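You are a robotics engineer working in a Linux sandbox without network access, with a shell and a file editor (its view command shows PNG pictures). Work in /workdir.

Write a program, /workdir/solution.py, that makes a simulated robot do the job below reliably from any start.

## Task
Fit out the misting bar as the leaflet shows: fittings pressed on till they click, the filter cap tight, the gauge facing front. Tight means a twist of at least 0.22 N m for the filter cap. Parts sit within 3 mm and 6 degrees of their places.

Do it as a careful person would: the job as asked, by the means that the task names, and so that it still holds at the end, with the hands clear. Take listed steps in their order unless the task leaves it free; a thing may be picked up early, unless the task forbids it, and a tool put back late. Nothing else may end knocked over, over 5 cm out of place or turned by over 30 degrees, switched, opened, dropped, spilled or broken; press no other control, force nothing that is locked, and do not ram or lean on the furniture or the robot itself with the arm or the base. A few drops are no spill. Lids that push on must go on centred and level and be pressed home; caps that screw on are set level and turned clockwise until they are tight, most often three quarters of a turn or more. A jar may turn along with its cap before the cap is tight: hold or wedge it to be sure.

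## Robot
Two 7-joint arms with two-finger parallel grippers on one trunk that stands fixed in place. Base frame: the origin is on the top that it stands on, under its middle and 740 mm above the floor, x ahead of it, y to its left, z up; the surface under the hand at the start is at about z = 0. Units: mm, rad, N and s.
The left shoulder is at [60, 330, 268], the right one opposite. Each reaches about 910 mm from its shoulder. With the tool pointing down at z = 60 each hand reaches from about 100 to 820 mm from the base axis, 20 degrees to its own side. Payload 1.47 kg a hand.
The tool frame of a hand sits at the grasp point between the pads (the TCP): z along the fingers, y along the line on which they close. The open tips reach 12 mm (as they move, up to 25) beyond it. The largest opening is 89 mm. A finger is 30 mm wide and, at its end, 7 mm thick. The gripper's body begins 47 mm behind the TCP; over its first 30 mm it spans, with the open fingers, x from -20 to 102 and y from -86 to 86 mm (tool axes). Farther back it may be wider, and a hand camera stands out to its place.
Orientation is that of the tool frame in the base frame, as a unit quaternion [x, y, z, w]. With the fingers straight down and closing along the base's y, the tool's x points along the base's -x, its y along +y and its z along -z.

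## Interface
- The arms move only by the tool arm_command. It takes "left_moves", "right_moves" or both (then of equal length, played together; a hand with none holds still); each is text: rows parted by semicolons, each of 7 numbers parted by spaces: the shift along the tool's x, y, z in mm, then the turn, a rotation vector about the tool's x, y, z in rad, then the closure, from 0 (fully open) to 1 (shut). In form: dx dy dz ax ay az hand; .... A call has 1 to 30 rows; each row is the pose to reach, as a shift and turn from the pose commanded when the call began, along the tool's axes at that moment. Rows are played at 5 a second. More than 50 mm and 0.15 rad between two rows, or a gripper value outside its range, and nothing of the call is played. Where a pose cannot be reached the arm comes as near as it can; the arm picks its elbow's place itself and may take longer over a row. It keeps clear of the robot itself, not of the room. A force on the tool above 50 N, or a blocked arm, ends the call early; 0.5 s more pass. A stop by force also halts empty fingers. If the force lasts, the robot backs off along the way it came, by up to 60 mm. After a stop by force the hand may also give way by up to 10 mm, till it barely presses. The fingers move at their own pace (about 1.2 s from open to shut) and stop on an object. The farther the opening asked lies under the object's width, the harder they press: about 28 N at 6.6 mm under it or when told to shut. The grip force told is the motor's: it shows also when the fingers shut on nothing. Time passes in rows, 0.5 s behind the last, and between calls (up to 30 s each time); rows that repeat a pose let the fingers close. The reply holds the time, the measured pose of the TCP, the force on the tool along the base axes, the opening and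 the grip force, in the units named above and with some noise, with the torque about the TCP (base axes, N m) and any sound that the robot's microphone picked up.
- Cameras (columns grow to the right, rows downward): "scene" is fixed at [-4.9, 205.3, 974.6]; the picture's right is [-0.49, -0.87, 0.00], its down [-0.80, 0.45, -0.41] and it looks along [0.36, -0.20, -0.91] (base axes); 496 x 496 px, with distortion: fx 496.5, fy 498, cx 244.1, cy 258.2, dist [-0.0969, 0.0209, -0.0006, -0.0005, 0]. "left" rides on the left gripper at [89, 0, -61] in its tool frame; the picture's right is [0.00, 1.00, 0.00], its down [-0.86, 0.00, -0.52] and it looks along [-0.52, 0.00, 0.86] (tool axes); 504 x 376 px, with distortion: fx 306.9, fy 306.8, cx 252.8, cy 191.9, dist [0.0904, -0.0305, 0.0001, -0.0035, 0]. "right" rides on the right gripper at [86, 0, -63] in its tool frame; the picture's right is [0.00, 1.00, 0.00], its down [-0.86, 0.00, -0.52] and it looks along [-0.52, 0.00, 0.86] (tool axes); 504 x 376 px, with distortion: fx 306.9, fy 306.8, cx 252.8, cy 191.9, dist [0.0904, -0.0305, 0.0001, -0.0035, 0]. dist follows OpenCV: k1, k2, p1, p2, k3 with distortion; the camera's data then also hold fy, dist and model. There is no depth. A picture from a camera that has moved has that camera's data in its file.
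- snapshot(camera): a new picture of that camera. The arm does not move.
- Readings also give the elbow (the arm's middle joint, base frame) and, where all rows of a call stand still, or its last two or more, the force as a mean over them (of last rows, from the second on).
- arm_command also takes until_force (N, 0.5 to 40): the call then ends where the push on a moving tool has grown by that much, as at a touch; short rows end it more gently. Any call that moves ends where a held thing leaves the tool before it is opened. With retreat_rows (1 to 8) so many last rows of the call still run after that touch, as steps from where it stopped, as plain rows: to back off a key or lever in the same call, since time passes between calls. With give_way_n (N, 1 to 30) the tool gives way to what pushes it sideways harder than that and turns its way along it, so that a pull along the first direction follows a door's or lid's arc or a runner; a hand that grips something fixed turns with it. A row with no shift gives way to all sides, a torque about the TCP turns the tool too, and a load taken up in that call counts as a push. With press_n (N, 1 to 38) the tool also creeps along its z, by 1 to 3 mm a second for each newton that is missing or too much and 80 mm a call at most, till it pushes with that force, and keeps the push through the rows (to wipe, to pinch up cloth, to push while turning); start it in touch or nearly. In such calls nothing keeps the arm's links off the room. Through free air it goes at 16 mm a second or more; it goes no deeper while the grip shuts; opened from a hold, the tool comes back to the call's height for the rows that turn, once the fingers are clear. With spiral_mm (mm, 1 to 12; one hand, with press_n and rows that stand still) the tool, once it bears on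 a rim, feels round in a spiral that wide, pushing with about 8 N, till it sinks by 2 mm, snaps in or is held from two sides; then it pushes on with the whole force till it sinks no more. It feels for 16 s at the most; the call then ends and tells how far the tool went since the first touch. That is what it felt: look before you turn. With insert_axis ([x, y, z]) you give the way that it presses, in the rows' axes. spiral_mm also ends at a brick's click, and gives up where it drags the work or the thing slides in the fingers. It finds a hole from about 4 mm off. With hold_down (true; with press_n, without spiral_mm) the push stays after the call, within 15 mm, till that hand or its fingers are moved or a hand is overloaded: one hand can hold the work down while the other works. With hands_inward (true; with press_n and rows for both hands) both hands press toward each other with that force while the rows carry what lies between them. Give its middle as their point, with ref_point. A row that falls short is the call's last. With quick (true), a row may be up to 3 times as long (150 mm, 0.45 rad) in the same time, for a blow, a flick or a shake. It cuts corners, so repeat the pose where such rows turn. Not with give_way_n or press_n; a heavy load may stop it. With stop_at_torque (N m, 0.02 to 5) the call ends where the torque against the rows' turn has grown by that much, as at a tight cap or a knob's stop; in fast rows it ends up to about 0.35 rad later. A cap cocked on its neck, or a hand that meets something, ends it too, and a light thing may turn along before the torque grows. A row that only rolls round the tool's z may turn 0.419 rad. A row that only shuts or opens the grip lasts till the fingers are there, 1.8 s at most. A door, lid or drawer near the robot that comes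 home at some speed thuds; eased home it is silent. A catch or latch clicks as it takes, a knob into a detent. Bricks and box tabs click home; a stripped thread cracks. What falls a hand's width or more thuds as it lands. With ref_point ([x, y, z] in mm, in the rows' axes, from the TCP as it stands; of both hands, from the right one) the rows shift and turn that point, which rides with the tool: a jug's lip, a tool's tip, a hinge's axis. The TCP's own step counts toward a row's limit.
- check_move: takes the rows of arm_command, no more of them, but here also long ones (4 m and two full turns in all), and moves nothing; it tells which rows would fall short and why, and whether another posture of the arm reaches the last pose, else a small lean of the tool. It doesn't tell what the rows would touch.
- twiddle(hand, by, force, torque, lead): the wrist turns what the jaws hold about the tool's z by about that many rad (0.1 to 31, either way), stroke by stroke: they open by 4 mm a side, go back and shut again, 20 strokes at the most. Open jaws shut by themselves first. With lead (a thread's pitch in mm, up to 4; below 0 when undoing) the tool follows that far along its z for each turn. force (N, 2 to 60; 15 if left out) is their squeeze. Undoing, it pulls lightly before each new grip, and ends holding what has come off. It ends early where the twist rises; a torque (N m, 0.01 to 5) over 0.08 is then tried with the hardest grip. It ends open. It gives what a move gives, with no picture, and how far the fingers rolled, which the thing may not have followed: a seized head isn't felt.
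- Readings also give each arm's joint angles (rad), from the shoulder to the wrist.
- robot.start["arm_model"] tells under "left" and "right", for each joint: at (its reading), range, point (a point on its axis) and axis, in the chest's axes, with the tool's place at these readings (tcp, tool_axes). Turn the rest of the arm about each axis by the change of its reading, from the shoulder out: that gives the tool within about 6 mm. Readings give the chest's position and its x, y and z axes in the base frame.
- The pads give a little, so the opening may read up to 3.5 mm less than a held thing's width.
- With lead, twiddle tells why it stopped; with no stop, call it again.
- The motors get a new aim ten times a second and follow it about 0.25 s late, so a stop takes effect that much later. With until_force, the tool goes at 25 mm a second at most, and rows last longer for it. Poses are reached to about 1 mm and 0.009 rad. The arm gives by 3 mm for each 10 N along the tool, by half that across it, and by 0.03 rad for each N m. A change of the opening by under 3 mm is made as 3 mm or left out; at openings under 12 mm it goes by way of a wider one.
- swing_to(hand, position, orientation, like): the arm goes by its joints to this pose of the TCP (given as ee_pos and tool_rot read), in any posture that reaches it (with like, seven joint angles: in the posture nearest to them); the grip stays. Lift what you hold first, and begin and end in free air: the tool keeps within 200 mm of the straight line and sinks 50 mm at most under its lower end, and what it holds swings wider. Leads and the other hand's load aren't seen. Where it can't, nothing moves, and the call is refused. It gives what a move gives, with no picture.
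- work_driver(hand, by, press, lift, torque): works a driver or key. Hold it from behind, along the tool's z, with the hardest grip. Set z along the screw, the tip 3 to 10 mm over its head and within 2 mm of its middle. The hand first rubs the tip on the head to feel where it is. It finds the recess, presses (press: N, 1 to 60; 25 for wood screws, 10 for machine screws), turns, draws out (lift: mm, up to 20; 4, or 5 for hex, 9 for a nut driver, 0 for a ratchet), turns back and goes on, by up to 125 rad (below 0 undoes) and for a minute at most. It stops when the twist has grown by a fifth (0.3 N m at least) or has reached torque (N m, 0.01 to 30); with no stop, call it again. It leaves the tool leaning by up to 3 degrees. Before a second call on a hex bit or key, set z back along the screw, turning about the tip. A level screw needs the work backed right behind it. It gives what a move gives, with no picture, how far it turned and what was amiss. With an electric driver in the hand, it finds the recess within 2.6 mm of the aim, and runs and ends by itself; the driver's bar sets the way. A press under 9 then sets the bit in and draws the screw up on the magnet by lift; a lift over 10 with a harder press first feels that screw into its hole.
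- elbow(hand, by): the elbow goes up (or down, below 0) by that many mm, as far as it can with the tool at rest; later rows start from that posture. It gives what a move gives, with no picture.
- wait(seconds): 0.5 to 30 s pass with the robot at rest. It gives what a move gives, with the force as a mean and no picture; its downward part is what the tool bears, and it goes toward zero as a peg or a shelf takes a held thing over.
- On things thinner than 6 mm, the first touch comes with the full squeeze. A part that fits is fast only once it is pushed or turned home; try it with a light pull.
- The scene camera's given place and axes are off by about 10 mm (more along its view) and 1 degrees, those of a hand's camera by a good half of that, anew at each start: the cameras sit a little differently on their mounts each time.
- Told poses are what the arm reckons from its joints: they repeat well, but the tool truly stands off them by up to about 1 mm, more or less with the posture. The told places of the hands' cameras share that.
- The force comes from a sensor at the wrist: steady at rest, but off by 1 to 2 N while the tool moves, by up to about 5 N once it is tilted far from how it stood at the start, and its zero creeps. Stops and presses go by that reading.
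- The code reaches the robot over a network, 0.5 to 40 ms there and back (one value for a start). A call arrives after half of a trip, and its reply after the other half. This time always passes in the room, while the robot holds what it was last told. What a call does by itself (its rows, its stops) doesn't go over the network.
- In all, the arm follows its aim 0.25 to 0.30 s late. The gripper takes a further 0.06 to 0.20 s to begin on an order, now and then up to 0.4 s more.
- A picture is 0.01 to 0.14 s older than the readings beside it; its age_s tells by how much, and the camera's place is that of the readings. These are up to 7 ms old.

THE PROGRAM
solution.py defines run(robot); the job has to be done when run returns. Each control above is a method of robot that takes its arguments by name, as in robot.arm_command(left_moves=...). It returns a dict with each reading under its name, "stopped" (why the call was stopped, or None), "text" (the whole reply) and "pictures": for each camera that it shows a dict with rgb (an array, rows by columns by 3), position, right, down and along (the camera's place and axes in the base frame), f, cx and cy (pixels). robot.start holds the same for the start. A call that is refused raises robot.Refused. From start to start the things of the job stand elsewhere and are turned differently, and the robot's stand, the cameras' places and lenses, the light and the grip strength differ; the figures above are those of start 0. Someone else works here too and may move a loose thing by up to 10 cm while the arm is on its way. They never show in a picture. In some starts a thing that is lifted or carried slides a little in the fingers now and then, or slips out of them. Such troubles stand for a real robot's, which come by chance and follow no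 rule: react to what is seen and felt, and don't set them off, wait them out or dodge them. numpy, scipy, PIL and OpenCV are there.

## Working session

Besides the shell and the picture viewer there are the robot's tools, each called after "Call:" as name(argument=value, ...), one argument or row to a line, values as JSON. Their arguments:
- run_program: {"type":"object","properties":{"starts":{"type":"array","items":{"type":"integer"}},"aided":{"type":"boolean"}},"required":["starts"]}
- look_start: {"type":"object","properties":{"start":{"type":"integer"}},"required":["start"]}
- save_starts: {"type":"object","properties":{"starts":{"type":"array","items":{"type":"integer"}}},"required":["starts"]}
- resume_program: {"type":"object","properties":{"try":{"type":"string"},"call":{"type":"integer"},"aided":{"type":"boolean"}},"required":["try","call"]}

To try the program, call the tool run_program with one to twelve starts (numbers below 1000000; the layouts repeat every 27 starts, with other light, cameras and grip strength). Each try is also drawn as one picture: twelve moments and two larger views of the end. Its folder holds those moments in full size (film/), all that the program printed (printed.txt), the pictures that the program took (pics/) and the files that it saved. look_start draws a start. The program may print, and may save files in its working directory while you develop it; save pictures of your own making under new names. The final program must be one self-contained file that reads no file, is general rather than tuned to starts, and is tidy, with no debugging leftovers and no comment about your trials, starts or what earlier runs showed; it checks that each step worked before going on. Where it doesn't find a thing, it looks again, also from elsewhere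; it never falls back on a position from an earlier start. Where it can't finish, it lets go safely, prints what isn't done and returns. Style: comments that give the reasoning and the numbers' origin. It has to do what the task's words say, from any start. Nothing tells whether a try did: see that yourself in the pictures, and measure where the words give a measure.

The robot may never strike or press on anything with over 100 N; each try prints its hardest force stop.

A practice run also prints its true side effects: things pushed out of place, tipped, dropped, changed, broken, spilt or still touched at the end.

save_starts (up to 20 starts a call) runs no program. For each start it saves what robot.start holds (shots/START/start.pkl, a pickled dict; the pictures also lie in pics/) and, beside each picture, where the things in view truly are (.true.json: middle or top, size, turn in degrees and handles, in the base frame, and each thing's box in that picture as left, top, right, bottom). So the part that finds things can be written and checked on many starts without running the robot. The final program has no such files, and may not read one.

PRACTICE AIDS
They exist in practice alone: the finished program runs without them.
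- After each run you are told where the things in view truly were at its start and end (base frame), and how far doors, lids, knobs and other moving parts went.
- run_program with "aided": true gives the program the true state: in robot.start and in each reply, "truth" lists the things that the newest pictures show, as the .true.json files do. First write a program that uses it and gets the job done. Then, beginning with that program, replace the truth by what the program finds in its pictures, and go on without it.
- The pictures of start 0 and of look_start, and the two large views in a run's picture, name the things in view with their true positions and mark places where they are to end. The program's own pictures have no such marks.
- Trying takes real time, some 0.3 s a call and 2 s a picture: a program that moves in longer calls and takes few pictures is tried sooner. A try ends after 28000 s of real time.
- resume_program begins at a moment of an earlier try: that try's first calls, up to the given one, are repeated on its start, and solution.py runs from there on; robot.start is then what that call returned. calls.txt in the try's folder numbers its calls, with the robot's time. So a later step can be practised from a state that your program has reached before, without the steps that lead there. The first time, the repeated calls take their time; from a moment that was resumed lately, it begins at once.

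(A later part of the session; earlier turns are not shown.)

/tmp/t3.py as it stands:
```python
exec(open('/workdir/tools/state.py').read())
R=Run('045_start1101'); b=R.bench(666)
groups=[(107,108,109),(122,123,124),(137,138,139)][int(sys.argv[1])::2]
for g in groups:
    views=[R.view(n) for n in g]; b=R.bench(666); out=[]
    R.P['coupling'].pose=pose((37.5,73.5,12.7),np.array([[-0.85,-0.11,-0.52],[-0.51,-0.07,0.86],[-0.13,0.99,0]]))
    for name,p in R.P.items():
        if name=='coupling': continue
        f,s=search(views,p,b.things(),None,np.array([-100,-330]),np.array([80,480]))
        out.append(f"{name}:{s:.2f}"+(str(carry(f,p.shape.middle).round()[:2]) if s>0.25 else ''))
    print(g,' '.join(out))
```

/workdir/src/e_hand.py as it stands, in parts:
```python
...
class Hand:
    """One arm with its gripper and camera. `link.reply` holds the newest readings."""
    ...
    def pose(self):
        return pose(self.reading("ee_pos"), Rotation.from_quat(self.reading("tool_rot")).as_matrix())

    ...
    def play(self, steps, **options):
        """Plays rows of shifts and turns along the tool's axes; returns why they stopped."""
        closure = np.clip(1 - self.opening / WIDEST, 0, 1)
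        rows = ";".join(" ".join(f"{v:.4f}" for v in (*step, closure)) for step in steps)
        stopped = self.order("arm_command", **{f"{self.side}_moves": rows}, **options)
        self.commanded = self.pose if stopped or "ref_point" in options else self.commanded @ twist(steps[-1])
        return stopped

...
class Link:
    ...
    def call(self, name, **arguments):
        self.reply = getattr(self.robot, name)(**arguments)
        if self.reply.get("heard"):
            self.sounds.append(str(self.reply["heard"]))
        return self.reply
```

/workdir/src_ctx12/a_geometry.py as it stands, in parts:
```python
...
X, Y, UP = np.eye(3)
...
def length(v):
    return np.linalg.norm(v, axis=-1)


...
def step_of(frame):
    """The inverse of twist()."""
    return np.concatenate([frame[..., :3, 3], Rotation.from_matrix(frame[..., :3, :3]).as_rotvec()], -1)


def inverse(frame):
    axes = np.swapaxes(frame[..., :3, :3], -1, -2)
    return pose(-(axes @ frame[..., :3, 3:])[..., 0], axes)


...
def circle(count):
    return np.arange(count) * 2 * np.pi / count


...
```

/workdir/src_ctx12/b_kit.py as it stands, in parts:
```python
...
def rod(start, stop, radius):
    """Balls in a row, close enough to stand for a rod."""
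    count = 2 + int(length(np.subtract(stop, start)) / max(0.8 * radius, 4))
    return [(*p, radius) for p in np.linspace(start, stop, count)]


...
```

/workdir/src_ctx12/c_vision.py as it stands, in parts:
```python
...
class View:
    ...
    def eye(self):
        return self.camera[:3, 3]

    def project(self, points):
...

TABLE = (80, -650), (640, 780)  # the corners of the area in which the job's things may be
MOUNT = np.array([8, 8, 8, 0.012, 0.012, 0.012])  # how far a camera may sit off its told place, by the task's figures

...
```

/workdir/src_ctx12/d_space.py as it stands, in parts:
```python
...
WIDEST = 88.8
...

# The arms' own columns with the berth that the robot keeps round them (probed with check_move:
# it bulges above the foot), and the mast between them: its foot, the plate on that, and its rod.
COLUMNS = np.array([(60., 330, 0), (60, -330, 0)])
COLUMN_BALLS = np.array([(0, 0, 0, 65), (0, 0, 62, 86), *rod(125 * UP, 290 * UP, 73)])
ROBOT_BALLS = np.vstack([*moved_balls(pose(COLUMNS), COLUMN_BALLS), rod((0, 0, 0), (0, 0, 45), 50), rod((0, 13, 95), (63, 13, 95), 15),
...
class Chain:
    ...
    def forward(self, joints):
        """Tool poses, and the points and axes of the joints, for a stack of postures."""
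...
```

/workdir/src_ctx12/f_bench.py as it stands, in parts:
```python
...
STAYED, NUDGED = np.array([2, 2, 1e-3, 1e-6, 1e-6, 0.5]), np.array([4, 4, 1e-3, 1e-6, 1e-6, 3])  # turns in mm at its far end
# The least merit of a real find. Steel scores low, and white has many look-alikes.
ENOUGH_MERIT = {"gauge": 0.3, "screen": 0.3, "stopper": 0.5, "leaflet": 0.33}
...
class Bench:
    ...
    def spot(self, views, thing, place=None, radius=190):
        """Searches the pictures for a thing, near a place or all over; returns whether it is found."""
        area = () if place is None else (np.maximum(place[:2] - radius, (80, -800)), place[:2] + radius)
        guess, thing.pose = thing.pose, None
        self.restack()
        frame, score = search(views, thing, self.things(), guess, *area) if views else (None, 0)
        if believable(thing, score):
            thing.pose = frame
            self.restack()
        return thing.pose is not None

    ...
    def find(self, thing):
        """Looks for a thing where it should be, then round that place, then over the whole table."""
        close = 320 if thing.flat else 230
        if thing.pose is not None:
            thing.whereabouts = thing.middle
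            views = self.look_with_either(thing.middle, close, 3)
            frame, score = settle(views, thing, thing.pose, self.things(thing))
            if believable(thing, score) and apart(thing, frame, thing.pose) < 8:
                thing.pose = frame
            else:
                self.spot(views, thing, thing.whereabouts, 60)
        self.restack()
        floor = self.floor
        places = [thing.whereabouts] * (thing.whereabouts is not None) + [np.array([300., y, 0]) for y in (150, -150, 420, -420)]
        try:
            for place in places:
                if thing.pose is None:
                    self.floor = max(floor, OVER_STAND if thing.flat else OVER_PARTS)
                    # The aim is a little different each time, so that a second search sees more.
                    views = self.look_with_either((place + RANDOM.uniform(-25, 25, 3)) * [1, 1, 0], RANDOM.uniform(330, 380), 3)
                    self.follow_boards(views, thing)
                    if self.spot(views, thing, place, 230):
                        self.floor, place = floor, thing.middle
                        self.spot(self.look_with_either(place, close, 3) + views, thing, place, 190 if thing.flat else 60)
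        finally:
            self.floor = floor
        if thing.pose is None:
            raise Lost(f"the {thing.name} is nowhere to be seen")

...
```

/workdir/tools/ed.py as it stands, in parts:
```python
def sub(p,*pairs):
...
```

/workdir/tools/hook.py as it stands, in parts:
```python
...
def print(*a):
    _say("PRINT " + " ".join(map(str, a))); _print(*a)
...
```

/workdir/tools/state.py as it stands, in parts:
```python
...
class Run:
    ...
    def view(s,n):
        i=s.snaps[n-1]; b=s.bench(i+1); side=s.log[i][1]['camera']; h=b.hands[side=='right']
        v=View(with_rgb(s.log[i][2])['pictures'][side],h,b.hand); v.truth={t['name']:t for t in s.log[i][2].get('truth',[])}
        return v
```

```bash
cd /workdir && awk '/fit_out\(gauge/{p=1} p{print}' runs/045_start1102/trace.txt | grep -v " \. " | sed -E 's/ q\[[^]]*\]//; s/ c +[0-9]+ +/ /' | cut -c1-150 | grep -v still_there | head -40;  awk '/fit_out\(green nozzle/{p=1} p{print} /XX/{if(p)exit}' runs/045_start1113/trace.txt | sed -E 's/ q\[[^]]*\]//; s/ c +[0-9]+ +/ /' | cut -c1-150 | tail -16
```

```text
 803 t1594.4 fit_out(gauge)
 803 t1594.4 mount(gauge)
 803 t1594.4 read_dial(gauge)
 807 t1600.2 read_dial -> @[375.2 -141.9 9.7]
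 807 t1600.2 take(gauge, <l c3.4 phi37 lean37d w20 o33 h1.1>)
 817 t1630.5 insert(gauge)
 817 t1630.5 bring_over(., 72.30, stand)
 821 t1639.5 bring_over -> (@[174.3 313.7 39.2],33.00,.)
 821 t1639.5 sight_load(.)
 825 t1648.2 locate_load: views 2 score 0.53 foot[-0.7 -0.3 -1.1] tilt 0.4 each[0.35 0.50] doubt 0.17
 827 t1653.7 locate_load: views 3 score 0.57 foot[-0.6 -0.4 -1.1] tilt 0.6 each[0.34 0.50 0.49] doubt 0.16
 830 t1662.1 sight_load -> True err[0.4 0.1 0.1] tilt 0.6/0
 831 t1663.2 set_down(@[186.4 316.7 91.0], 13.00)
 832 t1665.8 set_down -> 0.17
 832 t1665.8 let_go(33.00)
 836 t1670.7 face_front(gauge)
 836 t1670.7 read_dial(gauge)
 841 t1679.0 read_dial -> @[174.5 313.1 37.0]
 841 t1679.0 grip_to_turn(gauge, ((@[0.0 0.0 82.1],20.00,32.00,32.00,0.00),(@[0.0 0.0 82.1],20.00,32.00,32.00,0.00),(@[-10.6 0.0 80.2],20.00,32.00,32.
 841 t1679.0 come_over(gauge, <l c0.8 phi35 lean35d w20 o32 h0.0>)
 844 t1683.2 come_over -> @[191.6 318.4 115.8]
 847 t1692.6 grip_to_turn -> (<l c0.8 phi35 lean35d w20 o32 h0.0>,-0.28)
 848 t1693.8 let_go(.)
 851 t1696.9 read_dial(gauge)
 855 t1701.5 read_dial XX Setback: the gauge's dial can't be made out
 855 t1701.5 face_front XX Setback: the gauge's dial can't be made out
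 855 t1701.5 PRINT gauge: the gauge's dial can't be made out
 855 t1701.5 recover(gauge, .)
 855 t1701.5 free_hand()
 857 t1703.2 catch_up(())
 857 t1703.2 in_seat(gauge)
 857 t1703.2 touch_top(gauge)
 857 t1703.2 come_over(gauge, <r c1.0 phi30 lean30d w0 o0 h2.1>)
 864 t1718.3 come_over -> @[180.8 310.1 134.3]
 866 t1729.5 touch_top -> @[180.8 310.1 134.3]
 867 t1730.6 in_seat -> True
 867 t1730.6 face_front(gauge)
 867 t1730.6 read_dial(gauge)
 875 t1743.4 read_dial -> @[174.7 312.8 38.6]
 875 t1743.4 grip_to_turn(gauge, ((@[0.0 0.0 82.1],20.00,32.00,32.00,0.00),(@[0.0 0.0 82.1],20.00,32.00,32.00,0.00),(@[-10.6 0.0 80.2],20.00,32.00,32.
 246 t 509.0 still_there(., coupling, 0.00)
 246 t 509.0 still_there -> True err[2.1 0.3 -0.3] tilt 90.0/90 at[351 169 13]
 246 t 509.0 still_there(., green nozzle, 0.30)
 246 t 509.0 still_there -> True err[0.2 1.0 -0.6] tilt 91.1/90 at[261 132 8]
 247 t 515.9 . arm_c r n7 {'until_force': 6.0} p[264.3 133.7 78.4] f[-0.7 0.3 0.0] tz-0.01 g30.7
 248 t 515.9 . snapshot #66 right
 248 t 515.9 still_there(., stand, 0.00)
 248 t 515.9 still_there -> True err[0.0 -0.4] yaw-0.2 at[235 -12 82]
 248 t 515.9 still_there(., coupling, 0.00)
 248 t 515.9 still_there -> True err[2.1 0.3 -0.3] tilt 90.0/90 at[351 169 13]
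 248 t 515.9 still_there(., green nozzle, 0.30)
 248 t 515.9 still_there -> True err[0.4 0.8 -0.6] tilt 91.1/90 at[261 132 8]
 249 t 517.2 . arm_c r n1 {'until_force': 6.0} p[264.7 133.9 64.1] f[-0.8 0.1 0.3] tz-0.02 g30.7
 250 t 519.8 . arm_c r n10 {'until_force': 4} p[264.4 133.6 34.2] f[-0.8 0.0 -0.3] tz-0.03 g30.7
 251 t 521.1 . arm_c r n1  p[264.4 133.7 34.2] f[-0.8 0.0 -0.3] tz-0.03 g0.0
 251 t 521.1 take XX Setback: the fingers did not close on the green nozzle as planned
```

```bash
cd /workdir && cat > /tmp/t4.py <<'E'
exec(open('/workdir/tools/state.py').read())
R=Run('045_start1101'); ims=[]
ball=np.array([-25,330,30.]); 
c=[]
for n in range(107,180):
    v=R.view(n); px=v.project(ball[None])[0]
    if 60<px[0]<440 and 60<px[1]<320 and v.eye[0]<120+abs(v.eye[1]-330): c.append((length(v.eye-ball),n))
print(sorted(c)[:8])
for _,n in sorted(c)[:3]:
    v=R.view(n); im=cv2.resize(v.rgb[:,:,::-1].copy(),None,fx=2,fy=2)
    px=v.project(ball[None])[0]*2; r=42*v.focal[0]/length(v.eye-ball)*2
    cv2.circle(im,tuple(px.astype(int).tolist()),int(r),(255,0,255),1)
    x,y=px.astype(int); im=np.pad(im,((200,200),(200,200),(0,0))); ims.append(im[y:y+400,x:x+400])
cv2.imwrite('view/a.png',np.hstack(ims))
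E
python3 /tmp/t4.py
```

```text
[(np.float64(523.9590452308677), 124), (np.float64(619.2294975938693), 127), (np.float64(731.544733618461), 160)]
```

View /workdir/view/a.png

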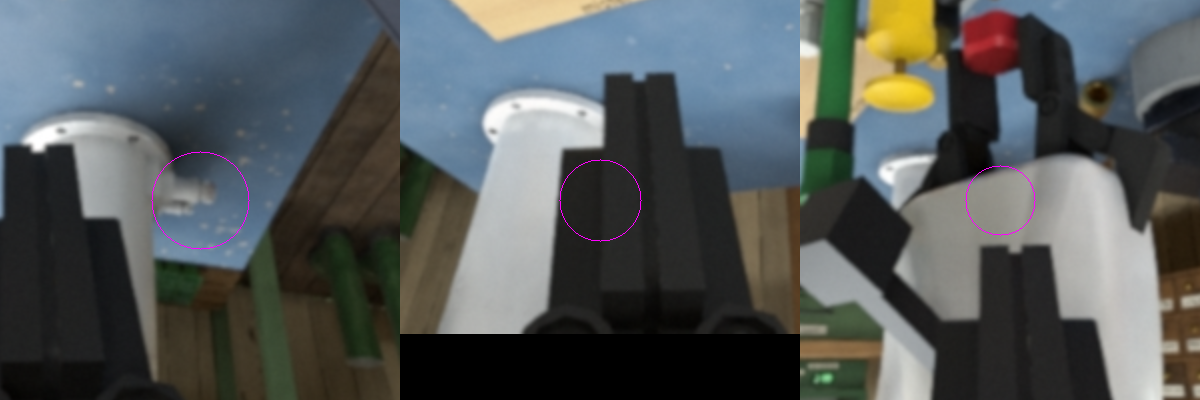

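```bash
cd /workdir && cat > /tmp/e.py <<'E'
exec(open('tools/ed.py').read())
sub('d_space.py',('''# The arms' own columns with the berth that the robot keeps round them (probed with check_move:
# it bulges above the foot), and the mast between them: its foot, the plate on that, and its rod.''',
'''# The arms' own columns with the berth that the robot keeps round them (probed with check_move:
# it bulges above the foot) and the plugs at their backs; then the mast between them: its foot,
# the plate on that, and its rod.'''),
('''*rod(125 * UP, 290 * UP, 73)])''','''*rod(125 * UP, 290 * UP, 73), (-80, 0, 25, 42)])'''))
sub('c_vision.py',('''TABLE = (80, -650), (640, 780)  # the corners of the area in which the job's things may be
''','''TABLE = (80, -650), (640, 780)  # the corners of the area in which the job's things are laid out
REAR_EDGE = -100.0  # a part that falls may roll on past the robot's columns, as far as the table goes
'''))
sub('f_bench.py',('''        area = () if place is None else (np.maximum(place[:2] - radius, (80, -800)), place[:2] + radius)
''','''        nearest = TABLE[0][0] if thing.flat else REAR_EDGE
        area = () if place is None else (np.maximum(place[:2] - radius, (nearest, -800)), place[:2] + radius)
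'''),
('''        places = [thing.whereabouts] * (thing.whereabouts is not None) + [np.array([300., y, 0]) for y in (150, -150, 420, -420)]
''','''        places = [thing.whereabouts] * (thing.whereabouts is not None) + list(SWEEP[:4] if thing.flat else SWEEP)
'''),
('''# The least merit''','''# The places that a search of the whole table looks at: its middle, then its rear and far sides.
SWEEP = np.array([(x, side * y, 0.) for x, y in ((300, 150), (300, 420), (30, 150), (30, 480), (540, 330)) for side in (1, -1)])
# The least merit'''))
E
python3 /tmp/e.py && cat > tools/drop.py <<'E'


# ======== practice only: lets a carried part fall, to exercise the recovery
import os as _os
_DROP = dict(rng=None, seen=set())
_swing = Hand.swing
def _dropping_swing(self, joints):
    if _DROP['rng'] is None:
        _DROP['rng'] = np.random.default_rng(int.from_bytes(_os.urandom(4), 'big'))
    rng = _DROP['rng']
    if self.part is None or self.part.name in _DROP['seen'] or np.abs(joints - self.joints).max() < 0.2:
        return _swing(self, joints)
    _DROP['seen'].add(self.part.name)
    if rng.random() > 0.5:
        return _swing(self, joints)
    tools = self.chain.forward(np.linspace(self.joints, joints, 200))[0]
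    steps = step_of(inverse(tools[:-1]) @ tools[1:])
    progress = np.cumsum(np.maximum(length(steps[:, :3]) / 42, length(steps[:, 3:]) / 0.12))
    tools = tools[[*np.flatnonzero(np.diff(progress // 1)) + 1, -1]][:18]
    last = int(rng.integers(1, len(tools) + 1))
    rows = step_of(inverse(self.commanded) @ tools[:last])
    wide = np.clip(1 - (self.hold.width + 14) / WIDEST, 0, 1)
    text = ";".join(" ".join(f"{v:.4f}" for v in (*row, wide if k >= last - 4 else 1)) for k, row in enumerate([*rows, rows[-1]]))
    self.link.call("arm_command", **{f"{self.side}_moves": text})
    self.commanded = self.pose
    print(f"[dropped {self.part.name} at {self.pose[:3, 3].round()}]")
    self.play(np.zeros((1, 6)))
    return _swing(self, joints)
Hand.swing = _dropping_swing
E
tools/build.sh dev tools/drop.py; (python3 /tmp/t3.py 0 & python3 /tmp/t3.py 1; wait)
```

```text
2675 solution.py
(122, 123, 124) green riser:0.28[-26. 544.] yellow riser:0.00 red riser:0.00 cap:0.00 tap:0.00 gauge:0.17 screen:0.00 green nozzle:0.28[-27. 479.] yellow nozzle:0.00 red nozzle:0.00 stopper:0.44[  1. 459.]
(107, 108, 109) green riser:0.00 yellow riser:0.00 red riser:0.01 cap:0.00 tap:0.00 gauge:0.25 screen:0.13 green nozzle:0.00 yellow nozzle:0.00 red nozzle:0.00 stopper:0.46[-109. -162.]
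(137, 138, 139) green riser:0.00 yellow riser:0.00 red riser:0.00 cap:0.00 tap:0.00 gauge:0.24 screen:0.00 green nozzle:0.00 yellow nozzle:0.00 red nozzle:0.00 stopper:0.12
```

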